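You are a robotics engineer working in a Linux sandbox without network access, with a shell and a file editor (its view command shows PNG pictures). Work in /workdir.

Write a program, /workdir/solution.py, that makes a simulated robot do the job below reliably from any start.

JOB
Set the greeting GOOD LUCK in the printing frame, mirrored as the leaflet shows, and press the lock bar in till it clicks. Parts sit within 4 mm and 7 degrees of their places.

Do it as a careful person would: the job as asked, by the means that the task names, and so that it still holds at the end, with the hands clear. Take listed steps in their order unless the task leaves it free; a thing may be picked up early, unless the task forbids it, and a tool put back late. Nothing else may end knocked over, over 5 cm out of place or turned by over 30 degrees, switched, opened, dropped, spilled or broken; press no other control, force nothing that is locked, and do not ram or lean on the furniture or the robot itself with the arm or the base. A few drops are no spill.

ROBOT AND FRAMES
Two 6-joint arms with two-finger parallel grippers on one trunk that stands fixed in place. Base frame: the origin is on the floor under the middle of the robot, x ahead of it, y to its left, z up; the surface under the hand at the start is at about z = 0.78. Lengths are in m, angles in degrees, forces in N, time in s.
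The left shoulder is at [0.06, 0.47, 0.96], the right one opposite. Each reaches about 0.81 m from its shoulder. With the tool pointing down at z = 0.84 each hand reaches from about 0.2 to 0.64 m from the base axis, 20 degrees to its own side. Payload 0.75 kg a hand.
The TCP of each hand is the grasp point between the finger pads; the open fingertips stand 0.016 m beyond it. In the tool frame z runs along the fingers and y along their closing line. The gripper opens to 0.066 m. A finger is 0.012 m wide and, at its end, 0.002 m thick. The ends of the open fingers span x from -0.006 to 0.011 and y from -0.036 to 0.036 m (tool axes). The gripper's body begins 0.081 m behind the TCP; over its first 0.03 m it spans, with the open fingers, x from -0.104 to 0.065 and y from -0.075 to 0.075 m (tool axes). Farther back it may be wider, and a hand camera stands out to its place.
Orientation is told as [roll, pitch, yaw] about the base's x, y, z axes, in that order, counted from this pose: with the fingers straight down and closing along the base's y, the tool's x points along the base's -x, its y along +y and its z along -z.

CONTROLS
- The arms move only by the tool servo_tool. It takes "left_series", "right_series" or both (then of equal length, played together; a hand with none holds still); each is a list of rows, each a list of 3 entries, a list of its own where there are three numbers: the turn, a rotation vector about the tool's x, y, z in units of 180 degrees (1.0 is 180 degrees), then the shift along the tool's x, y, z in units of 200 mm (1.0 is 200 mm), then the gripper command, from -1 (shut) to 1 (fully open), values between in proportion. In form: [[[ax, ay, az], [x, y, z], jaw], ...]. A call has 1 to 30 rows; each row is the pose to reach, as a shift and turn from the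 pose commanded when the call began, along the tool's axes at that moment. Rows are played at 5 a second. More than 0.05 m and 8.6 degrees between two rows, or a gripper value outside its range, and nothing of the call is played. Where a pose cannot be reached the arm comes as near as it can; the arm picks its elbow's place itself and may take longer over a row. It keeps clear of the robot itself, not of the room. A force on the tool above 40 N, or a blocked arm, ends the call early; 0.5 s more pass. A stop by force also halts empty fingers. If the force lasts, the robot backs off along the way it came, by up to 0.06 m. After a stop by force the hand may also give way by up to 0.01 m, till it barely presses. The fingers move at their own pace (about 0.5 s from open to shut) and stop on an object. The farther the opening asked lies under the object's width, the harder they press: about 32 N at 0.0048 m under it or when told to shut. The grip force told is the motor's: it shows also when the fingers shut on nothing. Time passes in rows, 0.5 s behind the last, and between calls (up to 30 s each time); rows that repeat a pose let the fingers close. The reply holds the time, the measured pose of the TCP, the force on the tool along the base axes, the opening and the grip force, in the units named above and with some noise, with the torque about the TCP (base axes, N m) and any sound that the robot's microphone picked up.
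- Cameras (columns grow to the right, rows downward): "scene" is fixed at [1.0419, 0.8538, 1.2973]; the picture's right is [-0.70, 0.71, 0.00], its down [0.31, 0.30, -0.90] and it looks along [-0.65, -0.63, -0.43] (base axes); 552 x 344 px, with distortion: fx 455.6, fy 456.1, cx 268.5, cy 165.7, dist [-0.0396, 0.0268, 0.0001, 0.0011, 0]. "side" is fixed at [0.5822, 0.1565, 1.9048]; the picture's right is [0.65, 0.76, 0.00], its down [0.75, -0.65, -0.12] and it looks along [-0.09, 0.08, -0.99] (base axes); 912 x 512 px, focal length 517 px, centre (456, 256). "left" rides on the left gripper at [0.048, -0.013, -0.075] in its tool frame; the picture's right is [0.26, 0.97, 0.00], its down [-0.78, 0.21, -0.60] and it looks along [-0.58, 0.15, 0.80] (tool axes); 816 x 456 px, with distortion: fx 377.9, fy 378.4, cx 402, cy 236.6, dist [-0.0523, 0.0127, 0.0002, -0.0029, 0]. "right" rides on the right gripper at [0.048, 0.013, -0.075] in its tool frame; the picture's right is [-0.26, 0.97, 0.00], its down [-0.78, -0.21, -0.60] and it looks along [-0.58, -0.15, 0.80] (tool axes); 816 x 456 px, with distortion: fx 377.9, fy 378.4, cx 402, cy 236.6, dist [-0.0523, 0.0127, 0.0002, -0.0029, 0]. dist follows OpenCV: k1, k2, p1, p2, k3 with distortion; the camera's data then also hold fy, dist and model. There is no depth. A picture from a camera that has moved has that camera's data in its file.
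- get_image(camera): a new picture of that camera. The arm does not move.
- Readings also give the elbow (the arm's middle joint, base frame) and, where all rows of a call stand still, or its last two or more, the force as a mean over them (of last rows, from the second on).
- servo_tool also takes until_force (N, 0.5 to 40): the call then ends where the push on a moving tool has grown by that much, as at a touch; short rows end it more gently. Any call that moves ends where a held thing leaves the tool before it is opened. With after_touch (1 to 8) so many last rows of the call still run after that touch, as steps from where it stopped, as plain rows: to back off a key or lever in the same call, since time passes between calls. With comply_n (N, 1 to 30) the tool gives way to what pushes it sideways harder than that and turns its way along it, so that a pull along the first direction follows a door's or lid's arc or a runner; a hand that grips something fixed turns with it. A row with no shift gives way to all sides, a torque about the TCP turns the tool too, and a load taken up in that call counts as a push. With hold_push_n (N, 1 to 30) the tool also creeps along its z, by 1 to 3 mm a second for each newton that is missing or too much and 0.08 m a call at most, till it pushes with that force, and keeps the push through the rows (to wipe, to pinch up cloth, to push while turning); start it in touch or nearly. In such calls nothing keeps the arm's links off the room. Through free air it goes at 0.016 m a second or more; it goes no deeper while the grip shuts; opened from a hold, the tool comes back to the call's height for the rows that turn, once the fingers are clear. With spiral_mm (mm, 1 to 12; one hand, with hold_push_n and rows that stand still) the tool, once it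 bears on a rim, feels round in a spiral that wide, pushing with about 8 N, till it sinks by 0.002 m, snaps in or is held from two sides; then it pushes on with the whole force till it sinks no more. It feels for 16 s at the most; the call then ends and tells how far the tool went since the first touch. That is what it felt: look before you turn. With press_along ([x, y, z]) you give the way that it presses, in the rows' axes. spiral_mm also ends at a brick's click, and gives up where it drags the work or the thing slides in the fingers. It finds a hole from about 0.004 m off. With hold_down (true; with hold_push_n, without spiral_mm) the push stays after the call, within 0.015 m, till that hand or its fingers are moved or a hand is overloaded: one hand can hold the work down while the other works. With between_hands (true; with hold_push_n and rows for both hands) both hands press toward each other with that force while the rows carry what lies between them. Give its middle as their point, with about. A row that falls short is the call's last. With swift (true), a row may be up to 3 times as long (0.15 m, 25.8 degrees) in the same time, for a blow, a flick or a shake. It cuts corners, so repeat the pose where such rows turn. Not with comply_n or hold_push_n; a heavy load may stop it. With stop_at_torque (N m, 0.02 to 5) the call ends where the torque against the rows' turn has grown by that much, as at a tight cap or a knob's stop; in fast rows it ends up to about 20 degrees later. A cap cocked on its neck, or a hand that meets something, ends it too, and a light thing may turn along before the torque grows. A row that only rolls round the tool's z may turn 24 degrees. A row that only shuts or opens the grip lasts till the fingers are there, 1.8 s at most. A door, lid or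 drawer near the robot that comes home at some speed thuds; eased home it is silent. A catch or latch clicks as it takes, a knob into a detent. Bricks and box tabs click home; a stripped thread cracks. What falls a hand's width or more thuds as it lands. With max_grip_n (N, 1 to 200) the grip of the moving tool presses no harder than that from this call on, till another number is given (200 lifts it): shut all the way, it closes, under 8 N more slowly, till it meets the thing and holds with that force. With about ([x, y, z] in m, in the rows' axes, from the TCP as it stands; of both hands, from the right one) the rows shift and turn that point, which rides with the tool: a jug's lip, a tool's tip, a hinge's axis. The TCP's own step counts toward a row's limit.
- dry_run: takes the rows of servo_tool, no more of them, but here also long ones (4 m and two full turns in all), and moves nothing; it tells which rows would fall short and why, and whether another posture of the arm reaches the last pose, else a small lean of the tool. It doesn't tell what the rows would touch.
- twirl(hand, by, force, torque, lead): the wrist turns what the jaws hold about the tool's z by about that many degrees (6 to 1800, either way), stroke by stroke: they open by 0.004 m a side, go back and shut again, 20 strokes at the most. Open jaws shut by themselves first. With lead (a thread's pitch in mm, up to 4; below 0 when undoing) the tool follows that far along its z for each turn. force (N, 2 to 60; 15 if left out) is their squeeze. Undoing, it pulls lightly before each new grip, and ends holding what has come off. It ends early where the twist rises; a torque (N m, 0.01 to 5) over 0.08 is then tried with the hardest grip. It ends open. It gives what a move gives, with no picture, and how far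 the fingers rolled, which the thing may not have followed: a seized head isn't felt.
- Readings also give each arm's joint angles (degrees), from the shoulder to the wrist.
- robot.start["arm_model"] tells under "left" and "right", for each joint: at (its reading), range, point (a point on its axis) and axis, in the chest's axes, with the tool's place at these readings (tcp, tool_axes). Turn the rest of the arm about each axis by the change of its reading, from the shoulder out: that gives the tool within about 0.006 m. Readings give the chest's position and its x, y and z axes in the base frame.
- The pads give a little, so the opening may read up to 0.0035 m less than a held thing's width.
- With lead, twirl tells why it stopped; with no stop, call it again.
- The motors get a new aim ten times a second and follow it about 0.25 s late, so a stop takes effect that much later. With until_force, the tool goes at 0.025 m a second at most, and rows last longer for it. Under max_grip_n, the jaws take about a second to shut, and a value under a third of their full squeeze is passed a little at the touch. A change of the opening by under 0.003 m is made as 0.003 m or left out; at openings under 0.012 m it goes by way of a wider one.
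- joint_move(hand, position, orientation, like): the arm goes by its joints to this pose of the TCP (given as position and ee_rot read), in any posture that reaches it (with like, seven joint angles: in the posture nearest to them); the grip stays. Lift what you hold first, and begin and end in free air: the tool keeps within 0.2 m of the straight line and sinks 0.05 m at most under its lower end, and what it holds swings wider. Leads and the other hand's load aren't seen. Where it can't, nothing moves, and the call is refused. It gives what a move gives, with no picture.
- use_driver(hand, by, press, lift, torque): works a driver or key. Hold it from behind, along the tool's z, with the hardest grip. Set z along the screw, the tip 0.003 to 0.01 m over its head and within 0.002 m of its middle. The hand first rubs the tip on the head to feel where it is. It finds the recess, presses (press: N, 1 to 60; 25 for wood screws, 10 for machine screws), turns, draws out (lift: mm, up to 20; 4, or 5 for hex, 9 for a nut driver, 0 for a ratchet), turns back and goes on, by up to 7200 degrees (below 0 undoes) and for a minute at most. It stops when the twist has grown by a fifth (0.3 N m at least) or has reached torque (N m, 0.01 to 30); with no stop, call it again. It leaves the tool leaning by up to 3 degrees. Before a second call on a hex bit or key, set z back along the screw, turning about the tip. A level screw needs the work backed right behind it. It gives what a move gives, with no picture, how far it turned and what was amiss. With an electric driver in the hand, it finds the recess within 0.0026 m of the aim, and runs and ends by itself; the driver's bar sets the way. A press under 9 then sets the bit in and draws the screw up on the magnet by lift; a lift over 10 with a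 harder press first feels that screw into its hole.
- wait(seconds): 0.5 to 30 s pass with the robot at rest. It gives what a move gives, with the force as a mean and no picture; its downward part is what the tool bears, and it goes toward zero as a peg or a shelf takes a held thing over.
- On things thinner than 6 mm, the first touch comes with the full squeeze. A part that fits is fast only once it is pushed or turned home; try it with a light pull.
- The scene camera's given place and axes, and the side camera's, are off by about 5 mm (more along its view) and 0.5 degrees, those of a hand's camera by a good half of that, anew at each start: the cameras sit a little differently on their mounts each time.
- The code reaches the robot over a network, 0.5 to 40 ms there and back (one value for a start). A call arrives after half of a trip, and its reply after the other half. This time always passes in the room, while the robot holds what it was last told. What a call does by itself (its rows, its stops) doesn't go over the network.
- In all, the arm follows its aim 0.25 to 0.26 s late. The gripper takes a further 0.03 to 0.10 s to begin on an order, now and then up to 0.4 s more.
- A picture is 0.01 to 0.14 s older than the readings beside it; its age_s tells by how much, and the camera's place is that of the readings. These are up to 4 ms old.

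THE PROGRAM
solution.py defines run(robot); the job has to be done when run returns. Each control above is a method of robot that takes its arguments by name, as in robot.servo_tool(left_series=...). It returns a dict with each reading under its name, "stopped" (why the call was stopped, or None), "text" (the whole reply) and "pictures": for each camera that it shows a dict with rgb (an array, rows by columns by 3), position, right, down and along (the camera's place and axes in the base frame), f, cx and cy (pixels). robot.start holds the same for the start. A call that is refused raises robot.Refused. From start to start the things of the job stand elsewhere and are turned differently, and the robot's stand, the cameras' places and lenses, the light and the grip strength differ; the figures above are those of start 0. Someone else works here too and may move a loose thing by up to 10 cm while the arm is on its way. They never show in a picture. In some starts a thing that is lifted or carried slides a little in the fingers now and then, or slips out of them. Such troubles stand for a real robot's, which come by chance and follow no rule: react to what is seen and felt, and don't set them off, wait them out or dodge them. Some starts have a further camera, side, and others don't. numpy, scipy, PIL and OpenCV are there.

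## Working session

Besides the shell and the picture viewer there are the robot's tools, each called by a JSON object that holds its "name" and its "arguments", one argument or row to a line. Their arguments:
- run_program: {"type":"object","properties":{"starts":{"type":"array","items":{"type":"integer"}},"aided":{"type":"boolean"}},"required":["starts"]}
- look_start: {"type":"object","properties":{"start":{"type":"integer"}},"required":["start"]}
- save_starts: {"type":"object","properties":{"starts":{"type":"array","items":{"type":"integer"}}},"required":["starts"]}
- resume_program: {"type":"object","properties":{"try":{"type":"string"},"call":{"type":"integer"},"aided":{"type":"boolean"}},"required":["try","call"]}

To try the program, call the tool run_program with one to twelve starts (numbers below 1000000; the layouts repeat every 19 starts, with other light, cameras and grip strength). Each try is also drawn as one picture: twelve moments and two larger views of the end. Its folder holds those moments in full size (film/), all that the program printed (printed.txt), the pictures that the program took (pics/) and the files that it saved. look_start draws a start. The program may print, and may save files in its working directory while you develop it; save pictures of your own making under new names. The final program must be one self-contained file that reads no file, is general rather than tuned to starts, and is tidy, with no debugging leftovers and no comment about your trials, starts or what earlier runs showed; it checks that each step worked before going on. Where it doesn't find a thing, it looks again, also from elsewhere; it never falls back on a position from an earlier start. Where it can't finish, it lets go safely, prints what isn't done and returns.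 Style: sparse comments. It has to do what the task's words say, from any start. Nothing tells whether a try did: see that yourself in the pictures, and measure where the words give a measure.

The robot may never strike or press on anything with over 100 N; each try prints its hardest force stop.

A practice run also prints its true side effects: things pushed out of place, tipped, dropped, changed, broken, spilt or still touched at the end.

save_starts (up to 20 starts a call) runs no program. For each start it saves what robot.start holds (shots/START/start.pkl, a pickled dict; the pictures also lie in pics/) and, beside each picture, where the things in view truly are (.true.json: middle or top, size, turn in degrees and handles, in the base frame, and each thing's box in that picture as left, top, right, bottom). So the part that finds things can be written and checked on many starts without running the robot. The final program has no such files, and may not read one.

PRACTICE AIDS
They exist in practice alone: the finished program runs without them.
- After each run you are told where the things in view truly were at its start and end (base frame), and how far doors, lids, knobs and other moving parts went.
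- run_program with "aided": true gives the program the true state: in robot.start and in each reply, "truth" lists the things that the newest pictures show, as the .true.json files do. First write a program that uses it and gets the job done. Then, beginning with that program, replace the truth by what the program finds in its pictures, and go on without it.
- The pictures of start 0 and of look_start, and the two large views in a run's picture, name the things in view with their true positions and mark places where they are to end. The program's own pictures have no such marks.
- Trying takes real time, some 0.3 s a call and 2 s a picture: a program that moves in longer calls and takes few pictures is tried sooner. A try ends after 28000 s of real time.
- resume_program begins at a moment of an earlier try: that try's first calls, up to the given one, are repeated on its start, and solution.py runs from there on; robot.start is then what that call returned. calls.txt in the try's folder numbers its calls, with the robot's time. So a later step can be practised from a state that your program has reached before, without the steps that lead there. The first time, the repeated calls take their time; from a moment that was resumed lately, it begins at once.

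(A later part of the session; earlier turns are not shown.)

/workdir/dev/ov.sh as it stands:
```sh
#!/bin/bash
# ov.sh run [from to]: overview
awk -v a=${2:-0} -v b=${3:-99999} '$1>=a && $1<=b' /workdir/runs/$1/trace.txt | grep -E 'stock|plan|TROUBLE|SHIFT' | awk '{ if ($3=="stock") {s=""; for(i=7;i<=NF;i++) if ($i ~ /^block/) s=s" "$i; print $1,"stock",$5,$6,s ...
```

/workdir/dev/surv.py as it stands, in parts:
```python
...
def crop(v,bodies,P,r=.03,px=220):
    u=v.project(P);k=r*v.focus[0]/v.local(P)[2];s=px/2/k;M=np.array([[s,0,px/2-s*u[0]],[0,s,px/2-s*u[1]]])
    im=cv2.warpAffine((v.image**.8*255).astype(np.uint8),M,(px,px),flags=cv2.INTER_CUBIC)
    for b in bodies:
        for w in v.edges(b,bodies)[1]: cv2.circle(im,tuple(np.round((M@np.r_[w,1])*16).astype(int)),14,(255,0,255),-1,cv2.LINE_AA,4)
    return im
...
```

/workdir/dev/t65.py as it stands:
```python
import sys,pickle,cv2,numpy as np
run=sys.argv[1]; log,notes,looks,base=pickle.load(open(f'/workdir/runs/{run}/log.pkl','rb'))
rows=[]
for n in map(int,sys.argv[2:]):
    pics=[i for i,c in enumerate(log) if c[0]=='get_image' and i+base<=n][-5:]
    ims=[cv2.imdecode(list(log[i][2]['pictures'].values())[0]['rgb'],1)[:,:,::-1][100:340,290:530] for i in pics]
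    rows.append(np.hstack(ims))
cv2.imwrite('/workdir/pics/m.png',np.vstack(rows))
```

{"name": "run_program", "arguments": {
  "starts": [186,187,188,189,190,191,192,195,198,200,203,214],
  "aided": false
}}

```text
start 186: the program ran to its end; ended at 735 s after 366 calls; force stops 0; side effects: none; picture: runs/033_start186/film.png
truly, at the start (base frame, m): printing frame middle [0.502, 0.028, 0.797], turned 92.0 degrees; letter g block middle [0.453, -0.082, 0.801], turned -52.0 degrees; letter o block middle [0.307, -0.2, 0.801], turned 7.0 degrees; letter o block middle [0.506, 0.131, 0.801], turned -60.0 degrees; letter d block middle [0.534, -0.195, 0.793], turned 101.0 degrees; letter l block middle [0.431, 0.244, 0.801], turned 122.0 degrees; letter u block middle [0.336, 0.066, 0.801], turned -108.0 degrees; letter c block middle [0.388, 0.088, 0.801], turned -22.0 degrees; letter k block middle [0.511, -0.122, 0.801], turned 116.0 degrees; spacer bar middle [0.302, 0.222, 0.797], turned 91.0 degrees; lock bar middle [0.478, 0.201, 0.798], turned 167.0 degrees; letter q block middle [0.34, 0.19, 0.801], turned -97.0 degrees; letter t block middle [0.404, 0.191, 0.801], turned -82.0 degrees; project board middle [0.402, 0.038, 0.784], turned -89.0 degrees; letter p block middle [0.473, -0.174, 0.801], turned -87.0 degrees; card offcut middle [0.616, 0.187, 0.783], its own corners [[0.628, 0.231, 0.783], [0.572, 0.175, 0.783], [0.604, 0.143, 0.783], [0.66, 0.2, 0.783]], 100% lying open
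truly, at the end (base frame, m): printing frame middle [0.456, 0.043, 0.797], turned 85.0 degrees; letter g block middle [0.43, 0.08, 0.806], turned 85.0 degrees; letter o block middle [0.425, 0.034, 0.806], turned -95.0 degrees; letter o block middle [0.427, 0.058, 0.806], turned -95.0 degrees; letter d block middle [0.423, 0.012, 0.806], turned 85.0 degrees; letter l block middle [0.471, 0.078, 0.806], turned 85.0 degrees; letter u block middle [0.469, 0.057, 0.806], turned 85.0 degrees; letter c block middle [0.467, 0.034, 0.806], turned 85.0 degrees; letter k block middle [0.465, 0.01, 0.806], turned 85.0 degrees; spacer bar middle [0.447, 0.045, 0.802], turned -95.0 degrees; lock bar middle [0.49, 0.04, 0.805], turned 84.0 degrees; leaflet middle [0.411, 0.529, 0.913], turned -85.0 degrees; letter q block middle [0.34, 0.19, 0.801], turned -97.0 degrees; letter t block middle [0.404, 0.191, 0.801], turned -82.0 degrees
GOOD LUCK is set and the lock has clicked.
cpu 152 calls 367 pics 87 0 []

start 187: the program ran to its end; ended at 731 s after 355 calls; force stops 0; side effects: none; picture: runs/033_start187/film.png
truly, at the start (base frame, m): printing frame middle [0.482, 0.032, 0.797], turned -91.0 degrees; letter g block middle [0.466, 0.15, 0.801], turned -41.0 degrees; letter o block middle [0.486, -0.071, 0.801], turned 35.0 degrees; letter o block middle [0.518, 0.143, 0.797], turned -47.0 degrees; letter d block middle [0.344, -0.025, 0.801], turned 29.0 degrees; letter l block middle [0.297, 0.289, 0.801], turned -37.0 degrees; letter u block middle [0.537, 0.251, 0.793], turned 60.0 degrees; letter c block middle [0.303, 0.137, 0.801], turned 180.0 degrees; letter k block middle [0.338, 0.037, 0.801], turned 114.0 degrees; spacer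 bar middle [0.387, -0.021, 0.797], turned -96.0 degrees; lock bar middle [0.533, -0.168, 0.791], turned -99.0 degrees; letter p block middle [0.459, -0.167, 0.801], turned -89.0 degrees; letter q block middle [0.338, 0.201, 0.801], turned -99.0 degrees; letter t block middle [0.402, 0.2, 0.801], turned -84.0 degrees; project board middle [0.395, 0.047, 0.784], turned -91.0 degrees; paper towel middle [0.67, -0.154, 0.784], its own corners [[0.575, -0.076, 0.785], [0.562, -0.213, 0.784], [0.766, -0.233, 0.785], [0.779, -0.096, 0.787]], 100% lying open
truly, at the end (base frame, m): printing frame middle [0.459, 0.052, 0.797], turned -70.0 degrees; letter g block middle [0.499, 0.03, 0.806], turned -70.0 degrees; letter o block middle [0.491, 0.052, 0.806], turned -70.0 degrees; letter o block middle [0.483, 0.073, 0.806], turned -69.0 degrees; letter d block middle [0.475, 0.094, 0.806], turned -69.0 degrees; letter l block middle [0.461, 0.014, 0.806], turned -69.0 degrees; letter u block middle [0.453, 0.035, 0.806], turned -69.0 degrees; letter c block middle [0.445, 0.056, 0.806], turned -69.0 degrees; letter k block middle [0.437, 0.078, 0.806], turned -69.0 degrees; spacer bar middle [0.468, 0.055, 0.802], turned -69.0 degrees; lock bar middle [0.427, 0.04, 0.805], turned -70.0 degrees; leaflet middle [0.411, 0.584, 0.913], turned -83.0 degrees; letter q block middle [0.338, 0.201, 0.801], turned -99.0 degrees; letter t block middle [0.402, 0.2, 0.801], turned -84.0 degrees
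truly, parts that move: spray button slides from 0 (shut) to 6 (open) mm: -0 at the start, -0 to -0 on the way, -0 at the end
GOOD LUCK is set and the lock has clicked.
cpu 148 calls 356 pics 87 0 []

start 188: the program ran to its end; ended at 980 s after 438 calls; force stops 0; side effects: none; picture: runs/033_start188/film.png
truly, at the start (base frame, m): printing frame middle [0.43, -0.059, 0.797], turned -89.0 degrees; letter g block middle [0.304, -0.208, 0.801], turned -78.0 degrees; letter o block middle [0.481, -0.148, 0.801], turned -155.0 degrees; letter o block middle [0.518, 0.189, 0.791], turned 89.0 degrees; letter d block middle [0.427, 0.054, 0.801], turned 1.0 degrees; letter l block middle [0.473, 0.142, 0.801], turned -173.0 degrees; letter u block middle [0.367, 0.029, 0.801], turned 51.0 degrees; letter c block middle [0.49, 0.098, 0.801], turned -104.0 degrees; letter k block middle [0.512, 0.048, 0.798], turned 140.0 degrees; spacer bar middle [0.322, 0.0, 0.797], turned -87.0 degrees; lock bar middle [0.401, -0.186, 0.798], turned 37.0 degrees; letter q block middle [0.332, 0.091, 0.801], turned -97.0 degrees; letter t block middle [0.396, 0.093, 0.801], turned -82.0 degrees; project board middle [0.395, -0.06, 0.784], turned -89.0 degrees; letter p block middle [0.468, -0.272, 0.801], turned -87.0 degrees; card offcut middle [0.616, 0.087, 0.783], its own corners [[0.628, 0.131, 0.783], [0.572, 0.075, 0.783], [0.604, 0.043, 0.783], [0.66, 0.1, 0.783]], 100% lying open
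truly, at the end (base frame, m): printing frame middle [0.432, -0.06, 0.797], turned -89.0 degrees; letter g block middle [0.462, -0.094, 0.806], turned -89.0 degrees; letter o block middle [0.462, -0.071, 0.806], turned 91.0 degrees; letter o block middle [0.462, -0.047, 0.806], turned 91.0 degrees; letter d block middle [0.461, -0.025, 0.806], turned -89.0 degrees; letter l block middle [0.421, -0.096, 0.806], turned -89.0 degrees; letter u block middle [0.421, -0.075, 0.806], turned -89.0 degrees; letter c block middle [0.42, -0.052, 0.806], turned -89.0 degrees; letter k block middle [0.42, -0.028, 0.806], turned -89.0 degrees; spacer bar middle [0.441, -0.06, 0.802], turned -89.0 degrees; lock bar middle [0.398, -0.061, 0.805], turned -89.0 degrees; leaflet middle [0.416, 0.462, 0.913], turned -87.0 degrees; letter p block middle [0.468, -0.272, 0.801], turned -87.0 degrees
GOOD LUCK is set and the lock has clicked.
cpu 211 calls 439 pics 104 1 ['the O was misread']

start 189: the program ran to its end; ended at 881 s after 388 calls; force stops 0; side effects: none; picture: runs/033_start189/film.png
truly, at the start (base frame, m): printing frame middle [0.396, 0.089, 0.797], turned 173.0 degrees; letter g block middle [0.269, -0.097, 0.801], turned -49.0 degrees; letter o block middle [0.452, -0.012, 0.801], turned 16.0 degrees; letter o block middle [0.401, 0.266, 0.801], turned 58.0 degrees; letter d block middle [0.374, 0.192, 0.801], turned -5.0 degrees; letter l block middle [0.485, 0.279, 0.793], turned -79.0 degrees; letter u block middle [0.415, 0.313, 0.801], turned -86.0 degrees; letter c block middle [0.326, 0.344, 0.801], turned -5.0 degrees; letter k block middle [0.254, -0.044, 0.801], turned -59.0 degrees; spacer bar middle [0.268, 0.17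, 0.797], turned 79.0 degrees; lock bar middle [0.339, -0.164, 0.796], turned 81.0 degrees; letter p block middle [0.415, -0.113, 0.801], turned -88.0 degrees; letter q block middle [0.287, 0.253, 0.801], turned -98.0 degrees; letter t block middle [0.351, 0.253, 0.801], turned -83.0 degrees; project board middle [0.347, 0.1, 0.784], turned -90.0 degrees; card offcut middle [0.566, 0.237, 0.783], its own corners [[0.578, 0.281, 0.783], [0.522, 0.225, 0.783], [0.554, 0.193, 0.783], [0.61, 0.25, 0.783]], 100% lying open
truly, at the end (base frame, m): printing frame middle [0.396, 0.088, 0.797], turned 173.0 degrees; letter g block middle [0.358, 0.062, 0.806], turned 173.0 degrees; letter o block middle [0.404, 0.056, 0.806], turned -7.0 degrees; letter o block middle [0.381, 0.059, 0.806], turned 173.0 degrees; letter d block middle [0.426, 0.054, 0.806], turned 173.0 degrees; letter l block middle [0.362, 0.103, 0.806], turned 173.0 degrees; letter u block middle [0.383, 0.101, 0.806], turned 173.0 degrees; letter c block middle [0.406, 0.098, 0.806], turned 173.0 degrees; letter k block middle [0.429, 0.095, 0.806], turned 173.0 degrees; spacer bar middle [0.395, 0.078, 0.802], turned -7.0 degrees; lock bar middle [0.4, 0.121, 0.805], turned -7.0 degrees; letter q block middle [0.287, 0.253, 0.801], turned -98.0 degrees; leaflet middle [0.377, 0.599, 0.913], turned -93.0 degrees; letter t block middle [0.351, 0.253, 0.801], turned -83.0 degrees
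truly, parts that move: spray button slides from 0 (shut) to 6 (open) mm: -0 at the start, -0 to -0 on the way, -0 at the end
GOOD LUCK is set and the lock has clicked.
cpu 207 calls 389 pics 98 2 ['there is no way to move the spacer']

start 190: the program ran to its end; ended at 781 s after 365 calls; force stops 0; side effects: none; picture: runs/033_start190/film.png
truly, at the start (base frame, m): printing frame middle [0.382, 0.0, 0.797], turned -90.0 degrees; letter g block middle [0.265, -0.238, 0.801], turned 112.0 degrees; letter o block middle [0.364, -0.151, 0.801], turned 165.0 degrees; letter o block middle [0.266, 0.006, 0.801], turned 129.0 degrees; letter d block middle [0.486, 0.024, 0.791], turned 0.0 degrees; letter l block middle [0.278, 0.08, 0.801], turned -152.0 degrees; letter u block middle [0.366, 0.117, 0.801], turned -89.0 degrees; letter c block middle [0.344, 0.232, 0.801], turned 72.0 degrees; letter k block middle [0.277, -0.111, 0.801], turned -147.0 degrees; spacer bar middle [0.473, 0.104, 0.788], turned 93.0 degrees; lock bar middle [0.462, -0.092, 0.797], turned 178.0 degrees; letter p block middle [0.415, -0.213, 0.801], turned -88.0 degrees; letter q block middle [0.287, 0.153, 0.801], turned -98.0 degrees; letter t block middle [0.351, 0.153, 0.801], turned -83.0 degrees; project board middle [0.347, 0.0, 0.784], turned -90.0 degrees; paper towel middle [0.62, -0.204, 0.784], its own corners [[0.525, -0.126, 0.785], [0.512, -0.263, 0.784], [0.716, -0.283, 0.785], [0.729, -0.146, 0.787]], 100% lying open
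truly, at the end (base frame, m): printing frame middle [0.384, -0.002, 0.797], turned -90.0 degrees; letter g block middle [0.414, -0.036, 0.806], turned -90.0 degrees; letter o block middle [0.414, -0.013, 0.806], turned -90.0 degrees; letter o block middle [0.414, 0.01, 0.806], turned 90.0 degrees; letter d block middle [0.414, 0.032, 0.806], turned -90.0 degrees; letter l block middle [0.373, -0.038, 0.806], turned -90.0 degrees; letter u block middle [0.373, -0.016, 0.806], turned -90.0 degrees; letter c block middle [0.373, 0.007, 0.806], turned -90.0 degrees; letter k block middle [0.373, 0.031, 0.806], turned -90.0 degrees; spacer bar middle [0.394, -0.002, 0.802], turned 90.0 degrees; lock bar middle [0.35, -0.002, 0.805], turned 90.0 degrees; leaflet middle [0.352, 0.508, 0.913], turned -93.0 degrees; letter q block middle [0.287, 0.153, 0.801], turned -98.0 degrees; letter t block middle [0.351, 0.153, 0.801], turned -83.0 degrees; letter p block middle [0.415, -0.213, 0.801], turned -88.0 degrees
GOOD LUCK is set and the lock has clicked.
cpu 142 calls 366 pics 89 0 []

start 191: the program ran to its end; ended at 915 s after 418 calls; force stops 0; side effects: none; picture: runs/033_start191/film.png
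truly, at the start (base frame, m): printing frame middle [0.432, 0.0, 0.797], turned -90.0 degrees; letter g block middle [0.518, -0.166, 0.797], turned 122.0 degrees; letter o block middle [0.313, 0.01, 0.801], turned -39.0 degrees; letter o block middle [0.38, 0.215, 0.801], turned 51.0 degrees; letter d block middle [0.486, -0.282, 0.791], turned -75.0 degrees; letter l block middle [0.327, 0.278, 0.79], turned 64.0 degrees; letter u block middle [0.449, 0.149, 0.801], turned 67.0 degrees; letter c block middle [0.311, 0.069, 0.801], turned -16.0 degrees; letter k block middle [0.314, -0.089, 0.801], turned -42.0 degrees; spacer bar middle [0.355, 0.112, 0.797], turned -3.0 degrees; lock bar middle [0.422, -0.096, 0.798], turned -1.0 degrees; letter q block middle [0.337, 0.153, 0.801], turned -98.0 degrees; letter t block middle [0.401, 0.153, 0.801], turned -83.0 degrees; project board middle [0.397, 0.0, 0.784], turned -90.0 degrees; letter p block middle [0.465, -0.213, 0.801], turned -88.0 degrees; card offcut middle [0.616, 0.137, 0.783], its own corners [[0.628, 0.181, 0.783], [0.572, 0.125, 0.783], [0.604, 0.093, 0.783], [0.66, 0.15, 0.783]], 100% lying open
truly, at the end (base frame, m): printing frame middle [0.436, -0.004, 0.797], turned -91.0 degrees; letter g block middle [0.466, -0.039, 0.806], turned -91.0 degrees; letter o block middle [0.466, -0.016, 0.806], turned -91.0 degrees; letter o block middle [0.467, 0.007, 0.806], turned -91.0 degrees; letter d block middle [0.467, 0.03, 0.806], turned -91.0 degrees; letter l block middle [0.425, -0.04, 0.806], turned -91.0 degrees; letter u block middle [0.425, -0.018, 0.806], turned -91.0 degrees; letter c block middle [0.425, 0.005, 0.806], turned -91.0 degrees; letter k block middle [0.426, 0.029,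 0.806], turned -91.0 degrees; spacer bar middle [0.446, -0.005, 0.802], turned 89.0 degrees; lock bar middle [0.403, -0.004, 0.805], turned 89.0 degrees; leaflet middle [0.431, 0.528, 0.913], turned -91.0 degrees; letter q block middle [0.337, 0.153, 0.801], turned -98.0 degrees; letter t block middle [0.401, 0.153, 0.801], turned -83.0 degrees; letter p block middle [0.465, -0.213, 0.801], turned -88.0 degrees
truly, parts that move: spray button slides from 0 (shut) to 6 (open) mm: -0 at the start, -0 to -0 on the way, -0 at the end; heat tool switch slides from 0 (shut) to 12 (open) mm: -0 at the start, -0 to -0 on the way, -0 at the end
GOOD LUCK is set and the lock has clicked.
cpu 182 calls 419 pics 99 1 ['the grasp of the K failed']

start 192: the program ran to its end; ended at 1089 s after 474 calls; force stops 0; side effects: none; picture: runs/033_start192/film.png
truly, at the start (base frame, m): printing frame middle [0.475, -0.008, 0.797], turned 113.0 degrees; letter g block middle [0.583, -0.124, 0.793], turned 103.0 degrees; letter o block middle [0.538, 0.112, 0.801], turned 107.0 degrees; letter o block middle [0.412, 0.147, 0.801], turned -107.0 degrees; letter d block middle [0.463, -0.132, 0.801], turned 86.0 degrees; letter l block middle [0.496, 0.122, 0.801], turned -101.0 degrees; letter u block middle [0.47, 0.251, 0.801], turned 120.0 degrees; letter c block middle [0.563, 0.253, 0.797], turned 134.0 degrees; letter k block middle [0.373, -0.014, 0.801], turned -71.0 degrees; spacer bar middle [0.369, 0.099, 0.797], turned -88.0 degrees; lock bar middle [0.433, -0.177, 0.798], turned 168.0 degrees; letter q block middle [0.382, 0.19, 0.801], turned -98.0 degrees; letter t block middle [0.446, 0.19, 0.801], turned -83.0 degrees; project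 board middle [0.441, 0.037, 0.784], turned -90.0 degrees; letter p block middle [0.508, -0.176, 0.801], turned -88.0 degrees; card offcut middle [0.666, 0.187, 0.783], its own corners [[0.678, 0.231, 0.783], [0.622, 0.175, 0.783], [0.654, 0.143, 0.783], [0.71, 0.2, 0.783]], 100% lying open
truly, at the end (base frame, m): printing frame middle [0.445, -0.045, 0.797], turned 90.0 degrees; letter g block middle [0.415, -0.011, 0.806], turned 90.0 degrees; letter o block middle [0.415, -0.034, 0.806], turned 90.0 degrees; letter o block middle [0.415, -0.057, 0.806], turned 90.0 degrees; letter d block middle [0.415, -0.08, 0.806], turned 90.0 degrees; letter l block middle [0.457, -0.009, 0.806], turned 90.0 degrees; letter u block middle [0.457, -0.031, 0.806], turned 90.0 degrees; letter c block middle [0.457, -0.054, 0.806], turned 90.0 degrees; letter k block middle [0.457, -0.078, 0.806], turned 90.0 degrees; spacer bar middle [0.436, -0.045, 0.802], turned -90.0 degrees; lock bar middle [0.479, -0.045, 0.805], turned 90.0 degrees; leaflet middle [0.454, 0.553, 0.913], turned -84.0 degrees; letter q block middle [0.382, 0.19, 0.801], turned -98.0 degrees; letter t block middle [0.446, 0.19, 0.801], turned -83.0 degrees
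truly, parts that move: spray button slides from 0 (shut) to 6 (open) mm: -0 at the start, -0 to -0 on the way, -0 at the end
GOOD LUCK is set and the lock has clicked.
cpu 235 calls 475 pics 121 1 ['the right arm was stopped: stopped in ro']

start 195: the program ran to its end; ended at 1183 s after 533 calls; force stops 0; side effects: none; picture: runs/033_start195/film.png
truly, at the start (base frame, m): printing frame middle [0.511, -0.089, 0.797], turned -48.0 degrees; letter g block middle [0.585, -0.277, 0.793], turned -80.0 degrees; letter o block middle [0.402, -0.27, 0.801], turned -119.0 degrees; letter o block middle [0.477, 0.06, 0.801], turned -175.0 degrees; letter d block middle [0.572, 0.06, 0.796], turned -119.0 degrees; letter l block middle [0.44, 0.196, 0.801], turned 94.0 degrees; letter u block middle [0.54, 0.115, 0.801], turned 121.0 degrees; letter c block middle [0.58, 0.174, 0.793], turned -109.0 degrees; letter k block middle [0.516, 0.039, 0.801], turned 85.0 degrees; spacer bar middle [0.387, -0.009, 0.797], turned 70.0 degrees; lock bar middle [0.346, -0.123, 0.798], turned -111.0 degrees; letter q block middle [0.387, 0.103, 0.801], turned -98.0 degrees; project board middle [0.447, -0.05, 0.784], turned -90.0 degrees; letter t block middle [0.451, 0.103, 0.801], turned -83.0 degrees; letter p block middle [0.515, -0.263, 0.801], turned -88.0 degrees; leaflet middle [0.448, 0.434, 0.913], turned -91.0 degrees
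truly, at the end (base frame, m): printing frame middle [0.479, -0.11, 0.797], turned -73.0 degrees; letter g block middle [0.518, -0.133, 0.806], turned -73.0 degrees; letter o block middle [0.512, -0.112, 0.806], turned 107.0 degrees; letter o block middle [0.505, -0.09, 0.806], turned -73.0 degrees; letter d block middle [0.498, -0.068, 0.806], turned -73.0 degrees; letter l block middle [0.479, -0.147, 0.806], turned -73.0 degrees; letter u block middle [0.473, -0.126, 0.806], turned -73.0 degrees; letter c block middle [0.466, -0.104, 0.806], turned -73.0 degrees; letter k block middle [0.459, -0.081, 0.806], turned -73.0 degrees; spacer bar middle [0.488, -0.106, 0.802], turned 107.0 degrees; lock bar middle [0.447, -0.119, 0.805], turned -73.0 degrees; leaflet middle [0.448, 0.434, 0.913], turned -91.0 degrees
truly, parts that move: heat tool switch slides from 0 (shut) to 12 (open) mm: -0 at the start, -0 to -0 on the way, -0 at the end
GOOD LUCK is set and the lock has clicked.
cpu 253 calls 534 pics 132 0 []

start 198: the program ran to its end; ended at 708 s after 345 calls; force stops 0; side effects: none; picture: runs/033_start198/film.png
truly, at the start (base frame, m): printing frame middle [0.513, -0.057, 0.796], turned -82.0 degrees; letter g block middle [0.414, -0.148, 0.801], turned 132.0 degrees; letter o block middle [0.522, -0.335, 0.795], turned 91.0 degrees; letter o block middle [0.435, 0.107, 0.801], turned 87.0 degrees; letter d block middle [0.38, -0.001, 0.801], turned -155.0 degrees; letter l block middle [0.42, -0.053, 0.801], turned -3.0 degrees; letter u block middle [0.431, -0.204, 0.801], turned -50.0 degrees; letter c block middle [0.477, -0.204, 0.801], turned -153.0 degrees; letter k block middle [0.353, -0.367, 0.795],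 turned -164.0 degrees; spacer bar middle [0.341, -0.271, 0.797], turned -92.0 degrees; lock bar middle [0.296, -0.217, 0.798], turned -76.0 degrees; letter q block middle [0.337, 0.053, 0.801], turned -98.0 degrees; letter t block middle [0.401, 0.053, 0.801], turned -83.0 degrees; project board middle [0.397, -0.1, 0.784], turned -90.0 degrees; letter p block middle [0.465, -0.313, 0.801], turned -88.0 degrees; card offcut middle [0.616, 0.037, 0.783], its own corners [[0.628, 0.081, 0.783], [0.572, 0.025, 0.783], [0.604, -0.007, 0.783], [0.66, 0.05, 0.783]], 100% lying open
truly, at the end (base frame, m): printing frame middle [0.478, -0.075, 0.797], turned -106.0 degrees; letter g block middle [0.497, -0.116, 0.806], turned -106.0 degrees; letter o block middle [0.51, -0.072, 0.806], turned 74.0 degrees; letter o block middle [0.504, -0.094, 0.806], turned -106.0 degrees; letter d block middle [0.517, -0.05, 0.806], turned -106.0 degrees; letter l block middle [0.457, -0.106, 0.806], turned -106.0 degrees; letter u block middle [0.463, -0.085, 0.806], turned -106.0 degrees; letter c block middle [0.47, -0.063, 0.806], turned -106.0 degrees; letter k block middle [0.476, -0.04, 0.806], turned -106.0 degrees; spacer bar middle [0.487, -0.077, 0.802], turned -106.0 degrees; lock bar middle [0.446, -0.065, 0.805], turned 74.0 degrees; leaflet middle [0.402, 0.384, 0.913], turned -90.0 degrees; letter p block middle [0.465, -0.313, 0.801], turned -88.0 degrees
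GOOD LUCK is set and the lock has clicked.
cpu 153 calls 346 pics 82 0 []

start 200: the program ran to its end; ended at 1075 s after 508 calls; force stops 0; side effects: none; picture: runs/033_start200/film.png
truly, at the start (base frame, m): printing frame middle [0.465, 0.059, 0.796], turned 102.0 degrees; letter g block middle [0.265, -0.142, 0.801], turned -11.0 degrees; letter o block middle [0.48, -0.206, 0.791], turned 150.0 degrees; letter o block middle [0.367, -0.048, 0.801], turned -73.0 degrees; letter d block middle [0.485, 0.172, 0.791], turned -43.0 degrees; letter l block middle [0.411, 0.194, 0.801], turned -8.0 degrees; letter u block middle [0.36, 0.054, 0.801], turned 83.0 degrees; letter c block middle [0.456, 0.228, 0.801], turned 22.0 degrees; letter k block middle [0.483, -0.097, 0.792], turned 152.0 degrees; spacer bar middle [0.272, 0.269, 0.797], turned -175.0 degrees; lock bar middle [0.323, -0.075, 0.798], turned 101.0 degrees; letter p block middle [0.415, -0.163, 0.801], turned -88.0 degrees; letter t block middle [0.351, 0.203, 0.801], turned -83.0 degrees; letter q block middle [0.287, 0.203, 0.801], turned -98.0 degrees; project board middle [0.347, 0.05, 0.784], turned -90.0 degrees; paper towel middle [0.62, -0.154, 0.784], its own corners [[0.525, -0.076, 0.785], [0.512, -0.213, 0.784], [0.716, -0.233, 0.785], [0.729, -0.096, 0.787]], 100% lying open
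truly, at the end (base frame, m): printing frame middle [0.418, 0.072, 0.797], turned 126.0 degrees; letter g block middle [0.374, 0.081, 0.806], turned 126.0 degrees; letter o block middle [0.401, 0.044, 0.806], turned -54.0 degrees; letter o block middle [0.387, 0.063, 0.806], turned -54.0 degrees; letter d block middle [0.414, 0.026, 0.806], turned 126.0 degrees; letter l block middle [0.406, 0.107, 0.806], turned 126.0 degrees; letter u block middle [0.419, 0.09, 0.806], turned 126.0 degrees; letter c block middle [0.432, 0.071, 0.806], turned 126.0 degrees; letter k block middle [0.446, 0.052, 0.806], turned 126.0 degrees; spacer bar middle [0.411, 0.066, 0.802], turned -54.0 degrees; lock bar middle [0.445, 0.092, 0.805], turned 127.0 degrees; leaflet middle [0.36, 0.546, 0.913], turned -93.0 degrees; letter q block middle [0.287, 0.203, 0.801], turned -98.0 degrees; letter t block middle [0.351, 0.203, 0.801], turned -83.0 degrees; letter p block middle [0.415, -0.163, 0.801], turned -88.0 degrees
truly, parts that move: heat tool switch slides from 0 (shut) to 12 (open) mm: -0 at the start, -0 to -0 on the way, -0 at the end
GOOD LUCK is set and the lock has clicked.
cpu 211 calls 509 pics 126 1 ['the G is not where it was']

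start 203: the program ran to its end; ended at 1016 s after 477 calls; force stops 0; side effects: none; picture: runs/033_start203/film.png
truly, at the start (base frame, m): printing frame middle [0.382, 0.043, 0.797], turned -91.0 degrees; letter g block middle [0.308, -0.155, 0.801], turned 24.0 degrees; letter o block middle [0.477, -0.086, 0.793], turned 59.0 degrees; letter o block middle [0.489, 0.133, 0.793], turned -85.0 degrees; letter d block middle [0.264, -0.174, 0.801], turned -72.0 degrees; letter l block middle [0.305, 0.292, 0.801], turned -96.0 degrees; letter u block middle [0.485, 0.263, 0.793], turned 101.0 degrees; letter c block middle [0.244, 0.267, 0.801], turned 96.0 degrees; letter k block middle [0.421, 0.15, 0.801], turned -91.0 degrees; spacer bar middle [0.317, 0.134, 0.797], turned 13.0 degrees; lock bar middle [0.278, -0.015, 0.798], turned -118.0 degrees; letter p block middle [0.411, -0.171, 0.801], turned -89.0 degrees; letter q block middle [0.29, 0.198, 0.801], turned -99.0 degrees; letter t block middle [0.354, 0.196, 0.801], turned -84.0 degrees; project board middle [0.347, 0.044, 0.784], turned -91.0 degrees; card offcut middle [0.566, 0.187, 0.783], its own corners [[0.578, 0.231, 0.783], [0.522, 0.175, 0.783], [0.554, 0.143, 0.783], [0.61, 0.2, 0.783]], 100% lying open
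truly, at the end (base frame, m): printing frame middle [0.386, 0.04, 0.797], turned -91.0 degrees; letter g block middle [0.416, 0.005, 0.806], turned -91.0 degrees; letter o block middle [0.416, 0.028, 0.806], turned 89.0 degrees; letter o block middle [0.416, 0.051, 0.806], turned -91.0 degrees; letter d block middle [0.417, 0.074, 0.806], turned -91.0 degrees; letter l block middle [0.374, 0.004, 0.806], turned -91.0 degrees; letter u block middle [0.375, 0.026, 0.806], turned -91.0 degrees; letter c block middle [0.375, 0.049, 0.806], turned -91.0 degrees; letter k block middle [0.375, 0.072, 0.806], turned -91.0 degrees; spacer bar middle [0.396, 0.039, 0.802], turned 89.0 degrees; lock bar middle [0.352, 0.041, 0.805], turned 89.0 degrees; leaflet middle [0.34, 0.565, 0.913], turned -92.0 degrees; letter q block middle [0.29, 0.197, 0.801], turned -99.0 degrees; letter t block middle [0.354, 0.196, 0.801], turned -84.0 degrees; letter p block middle [0.411, -0.171, 0.801], turned -89.0 degrees
GOOD LUCK is set and the lock has clicked.
cpu 212 calls 478 pics 113 0 []

start 214: the program ran to its end; ended at 1180 s after 538 calls; force stops 0; side effects: none; picture: runs/033_start214/film.png
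truly, at the start (base frame, m): printing frame middle [0.511, -0.089, 0.797], turned -48.0 degrees; letter g block middle [0.585, -0.277, 0.793], turned -80.0 degrees; letter o block middle [0.402, -0.27, 0.801], turned -119.0 degrees; letter o block middle [0.477, 0.06, 0.801], turned -175.0 degrees; letter d block middle [0.572, 0.06, 0.796], turned -119.0 degrees; letter l block middle [0.44, 0.196, 0.801], turned 94.0 degrees; letter u block middle [0.54, 0.115, 0.801], turned 121.0 degrees; letter c block middle [0.58, 0.174, 0.793], turned -109.0 degrees; letter k block middle [0.516, 0.039, 0.801], turned 85.0 degrees; spacer bar middle [0.387, -0.009, 0.797], turned 70.0 degrees; lock bar middle [0.346, -0.123, 0.798], turned -111.0 degrees; letter q block middle [0.387, 0.103, 0.801], turned -98.0 degrees; letter t block middle [0.451, 0.103, 0.801], turned -83.0 degrees; project board middle [0.447, -0.05, 0.784], turned -90.0 degrees; letter p block middle [0.515, -0.263, 0.801], turned -88.0 degrees; leaflet middle [0.448, 0.434, 0.913], turned -91.0 degrees
truly, at the end (base frame, m): printing frame middle [0.476, -0.11, 0.797], turned -71.0 degrees; letter g block middle [0.516, -0.133, 0.806], turned -71.0 degrees; letter o block middle [0.509, -0.111, 0.806], turned 109.0 degrees; letter o block middle [0.501, -0.089, 0.806], turned -71.0 degrees; letter d block middle [0.494, -0.068, 0.806], turned -71.0 degrees; letter l block middle [0.477, -0.147, 0.806], turned -71.0 degrees; letter u block middle [0.47, -0.127, 0.806], turned -71.0 degrees; letter c block middle [0.463, -0.105, 0.806], turned -71.0 degrees; letter k block middle [0.455, -0.083, 0.806], turned -71.0 degrees; spacer bar middle [0.485, -0.107, 0.802], turned 109.0 degrees;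 lock bar middle [0.444, -0.121, 0.805], turned -71.0 degrees; leaflet middle [0.448, 0.434, 0.913], turned -91.0 degrees; letter p block middle [0.515, -0.263, 0.801], turned -88.0 degrees
truly, parts that move: heat tool switch slides from 0 (shut) to 12 (open) mm: -0 at the start, -0 to -0 on the way, -0 at the end
GOOD LUCK is set and the lock has clicked.
cpu 250 calls 539 pics 132 0 []
```

```bash
cd /workdir/dev; ./ov.sh 033_start189; grep -n "stock" ../runs/033_start189/trace.txt | sed 's/.*\(stock [0-9]*s [0-9]*\).*\(spacer([^)]*)\).*/\1 \2/'; grep -E "spacer" ../runs/033_start189/trace.txt | grep -v stock | sed 's/  */ /g' | cut -c1-190
```

```text
67 stock 26 @369,96,200 block(488,273,14
68 G left a1 8 -> 7 [267 -99 799] -> [359 58 805 ] SLOT
87 O left a1 1 -> 1 [404 261 800] -> [381 56 804] SLOT
105 O right a1 15 -> 15 [451 -17 799] -> [287 16 799] stage
122 O left a1 1 -> 1 [287 18 799] -> [403 53 804] SLOT
141 D left a1 1 -> 1 [376 188 799] -> [425 49 804] SLOT
160 spacer left a1 1 -> 1 [270 168 796] -> [395 74 801] SLOT
188 TROUBLE there is no way to move the spacer
202 stock 5 @395,74,120 block(488,273,14
202 TROUBLE there is no way to move the spacer
216 stock 5 @396,75,120 block(488,273,14
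228 stock 5 @488,273,40 
228 L left a0 2 -> 1 [488 273 793] -> [430 244 801] stage
244 L left a0 44 -> 45 [429 245 802] -> [430 244 799] stage
261 L left a1 1 -> 1 [430 244 799] -> [361 98 804] SLOT
277 U left a1 1 -> 1 [419 308 799] -> [383 95 804] SLOT
293 C left a0 22 -> 23 [330 341 799] -> [320 196 799] stage
309 C left a1 1 -> 1 [319 196 799] -> [408 92 804] SLOT
325 K left a1 1 -> 1 [253 -46 799] -> [429 90 804] SLOT
343 lock right a0 45 -> 45 [331 -167 796] -> [287 -3 794] stage
360 lock left a0 1 -> 1 [288 -6 794] -> [399 116 799] SLOT
stock 67s 26 spacer(270,168,17 T0)
stock 16s 5 spacer(396,75,26 T6)
stock 16s 5 spacer(396,75,22 T0)
stock 4s 5 spacer(396,75,22 T0)
 160 411 plan 0.0s spacer left axis 1 lean 1 -> 1 [270. 168. 796.9] -> [395.2 74.5 801.8] SLOT
 162 416 look 0.3s drift [ 0.1 0.1 -0.4 0.1 0.1 0.1] | fr [-1.4 0. -0.1] | spacer [ 0.5 -0.7 0. -0. 0. -0.3] s0.95/44
 177 440 look 1.0s drift [ 0. -0. -0.7 0.1 0.1 -0.1] | spacer [-0.8 0.6 -0.1 -0.1 -0. 0.6] s1.00/44 | slot [ 1. -11.2 -0. 0. 0. 0.8]
 179 443 look 0.6s drift [-0. -0.3 -0.7 0. 0.1 0. ] | spacer [-0. -0.4 0. 0.1 0. 0. ] s1.00/53 | slot [ 1. -11.2 -0. -0. 0. 0.8]
 188 455 look 1.1s drift [-0. -0.3 -0.5 -0. 0.1 0. ] | spacer [-0.1 0.2 5.8 -1.3 -8. 0.4] s0.83/53 | slot [ 0.2 -0.6 5.8 0.3 8.1 0.4]
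 188 455 TROUBLE there is no way to move the spacer 
 202 496 TROUBLE there is no way to move the spacer 
```

```bash
cd /workdir/dev; for s in 188 191; do echo == $s; ./ov.sh 033_start$s | grep -B3 -A3 TROUBLE; done; echo == 195; ./ov.sh 033_start195 | head -12
```

```text
== 188
145 O left a0 1 -> 1 [388 158 801] -> [387 156 801] stage
160 O left a0 45 -> 45 [388 157 801] -> [314 -105 799] stage
176 O right a1 8 -> 8 [316 -107 799] -> [459 -50 804] SLOT
180 TROUBLE the O was misread
195 stock 5 @316,-108,120 
195 O right a1 8 -> 8 [314 -106 799] -> [459 -50 803] SLOT
212 D left a1 22 -> 22 [425 50 799] -> [458 -28 803] SLOT
== 191
286 U left a1 15 -> 15 [452 148 799] -> [426 -16 804] SLOT
304 C left a1 8 -> 8 [313 69 799] -> [428 6 804] SLOT
326 K left a1 15 -> 15 [315 -88 799] -> [428 29 804] SLOT
334 TROUBLE the grasp of the K failed
353 stock 5 @319,-88,120 
353 K left a1 8 -> 8 [352 3 799] -> [428 28 804] SLOT
372 lock right a0 37 -> 53 [424 -91 797] -> [399 -119 794] stage
== 195
68 stock 26 @467,-48,200 block(579,176,13
68 SHIFT [510 -87 794]
81 SHIFTED [472 -110 793] False
94 stock 5 @579,176,40 block(580,176,13
94 block left a1 22 -> 22 [579 175 793] -> [366 61 801] stage
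122 stock 5 @366,62,40 
165 stock 18 @467,-48,250 block(584,-277,12
177 stock 5 @584,-277,40 
177 G right a0 8 -> 8 [583 -276 792] -> [386 -198 801] stage
191 G right a0 45 -> 45 [385 -198 801] -> [386 -198 799] stage
208 G right a1 1 -> 1 [385 -198 799] -> [511 -134 804] SLOT
228 O right a1 8 -> 8 [401 -268 799] -> [504 -113 804] SLOT
```

```bash
cd /workdir/dev; export OMP_NUM_THREADS=1; ./tr.sh 033_start189 176 190 150; python3 lk.py 033_start189 179 188; python3 - <<'E'
from PIL import Image
a=Image.open('/workdir/pics/m.png'); a.crop((0,0,1632,456)).save('/workdir/pics/m1.png')
E
sed -i 's/\[100:340,290:530\]/[60:380,240:566]/' t65.py; python3 t65.py 033_start189 202 216; python3 - <<'E'
from PIL import Image
a=Image.open('/workdir/pics/m1.png');b=Image.open('/workdir/pics/m.png')
c=Image.new('RGB',(1632,a.height+b.height));c.paste(a,(0,0));c.paste(b,(0,a.height));c.save('/workdir/pics/m2.png')
E
sed -n '/^def seek/,/^def paint/p' ../src/5_find.py
```

```text
 176 440 grip 66.0 -> 65.5 F 0
 177 440 L | spacer [-0.8 0.6 -0.1 -0.1 -0 0.6] s1.00/44 | slot [1 -11.2 -0 0 0 0.8]
 179 443 L | spacer [-0 -0.4 0 0.1 0 0 ] s1.00/53 | slot [1 -11.2 -0 -0 0 0.8]
 180 445 line 15 uv [0.4 0.2 0.2 -0.1 0 -0.3] F [-1 1 2]
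 181 447 line 18 uv [0.6 -0.5 0.8 -0.2 0.1 -0.3] F [0 0 2]
 182 448 grip 53.2 -> 53.6 F 0
 183 449 line 3 uv [-0.2 0.5 0.6 0.1 -0.1 -0.1] F [6 -6 1]
 184 450 grip 40.7 -> 42.2 F 4
 185 451 grip 49.7 -> 50.0 F 0
 186 453 line 32 uv [-1 1.9 4 0.2 0.4 0.1] F [-7 5 -2]
 187 455 grip 66.0 -> 65.9 F 0
 188 455 L | spacer [-0.1 0.2 5.8 -1.3 -8 0.4] s0.83/53 | slot [0.2 -0.6 5.8 0.3 8.1 0.4]
 188 455 TROUBLE there is no way to move the spacer 
 188 455 RECOVER [[395.3 74.2 807.6]]
 189 458 line 28 [-0.1 -1.2 1.4 -0.2 -0.2 0.1] F [2 -2 -3]
def seek(views, body, others, tilts):
    """Moves a poorly fitting body to where it clearly fits better nearby, with an end raised by one of the tilts."""
    share, count = support(nearest_views(views, body.centre), body, others)
    yawed = about(Z, np.arange(-3, 4) * 1.2 * MM / length(body.half)) @ axes(body.at)
    for tilt, centre in zip(tilts, body.centre + np.outer(np.abs(tilts), body.half[0] * Z)):
        if share < 0.88 and count > 20:
            found, better = search(views, body.name, centre, yawed @ about(Y, tilt), [10 * MM, 10 * MM, 0],
                                   others, doubt=SLIDING)
            if better > max(share + 0.1, 0.75):
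                share = better
                body.expect(found.at, SEEN)


def polish(views, body, others):
    """Refines a poorly fitting body from nearby poses too, and keeps the best fit."""
    best = (support(views, body, others)[0], body.at, body.stretch)
    for step in np.tile(np.vstack([np.eye(6), -np.eye(6)])[::-1], (2, 1)) * np.repeat([3 * MM, 10 * DEG], 3):
        if best[0] < 0.85:
            body.expect(best[1] @ nudged(np.eye(4), step), LOOSE)
            refine(views, [body], others, (4, 3, 2))
            best = max(best, (support(views, body, others)[0], body.at, body.stretch), key=lambda fit: fit[0])
    share, body.at, body.stretch = best
    return share


def paint(views, body, points):
```

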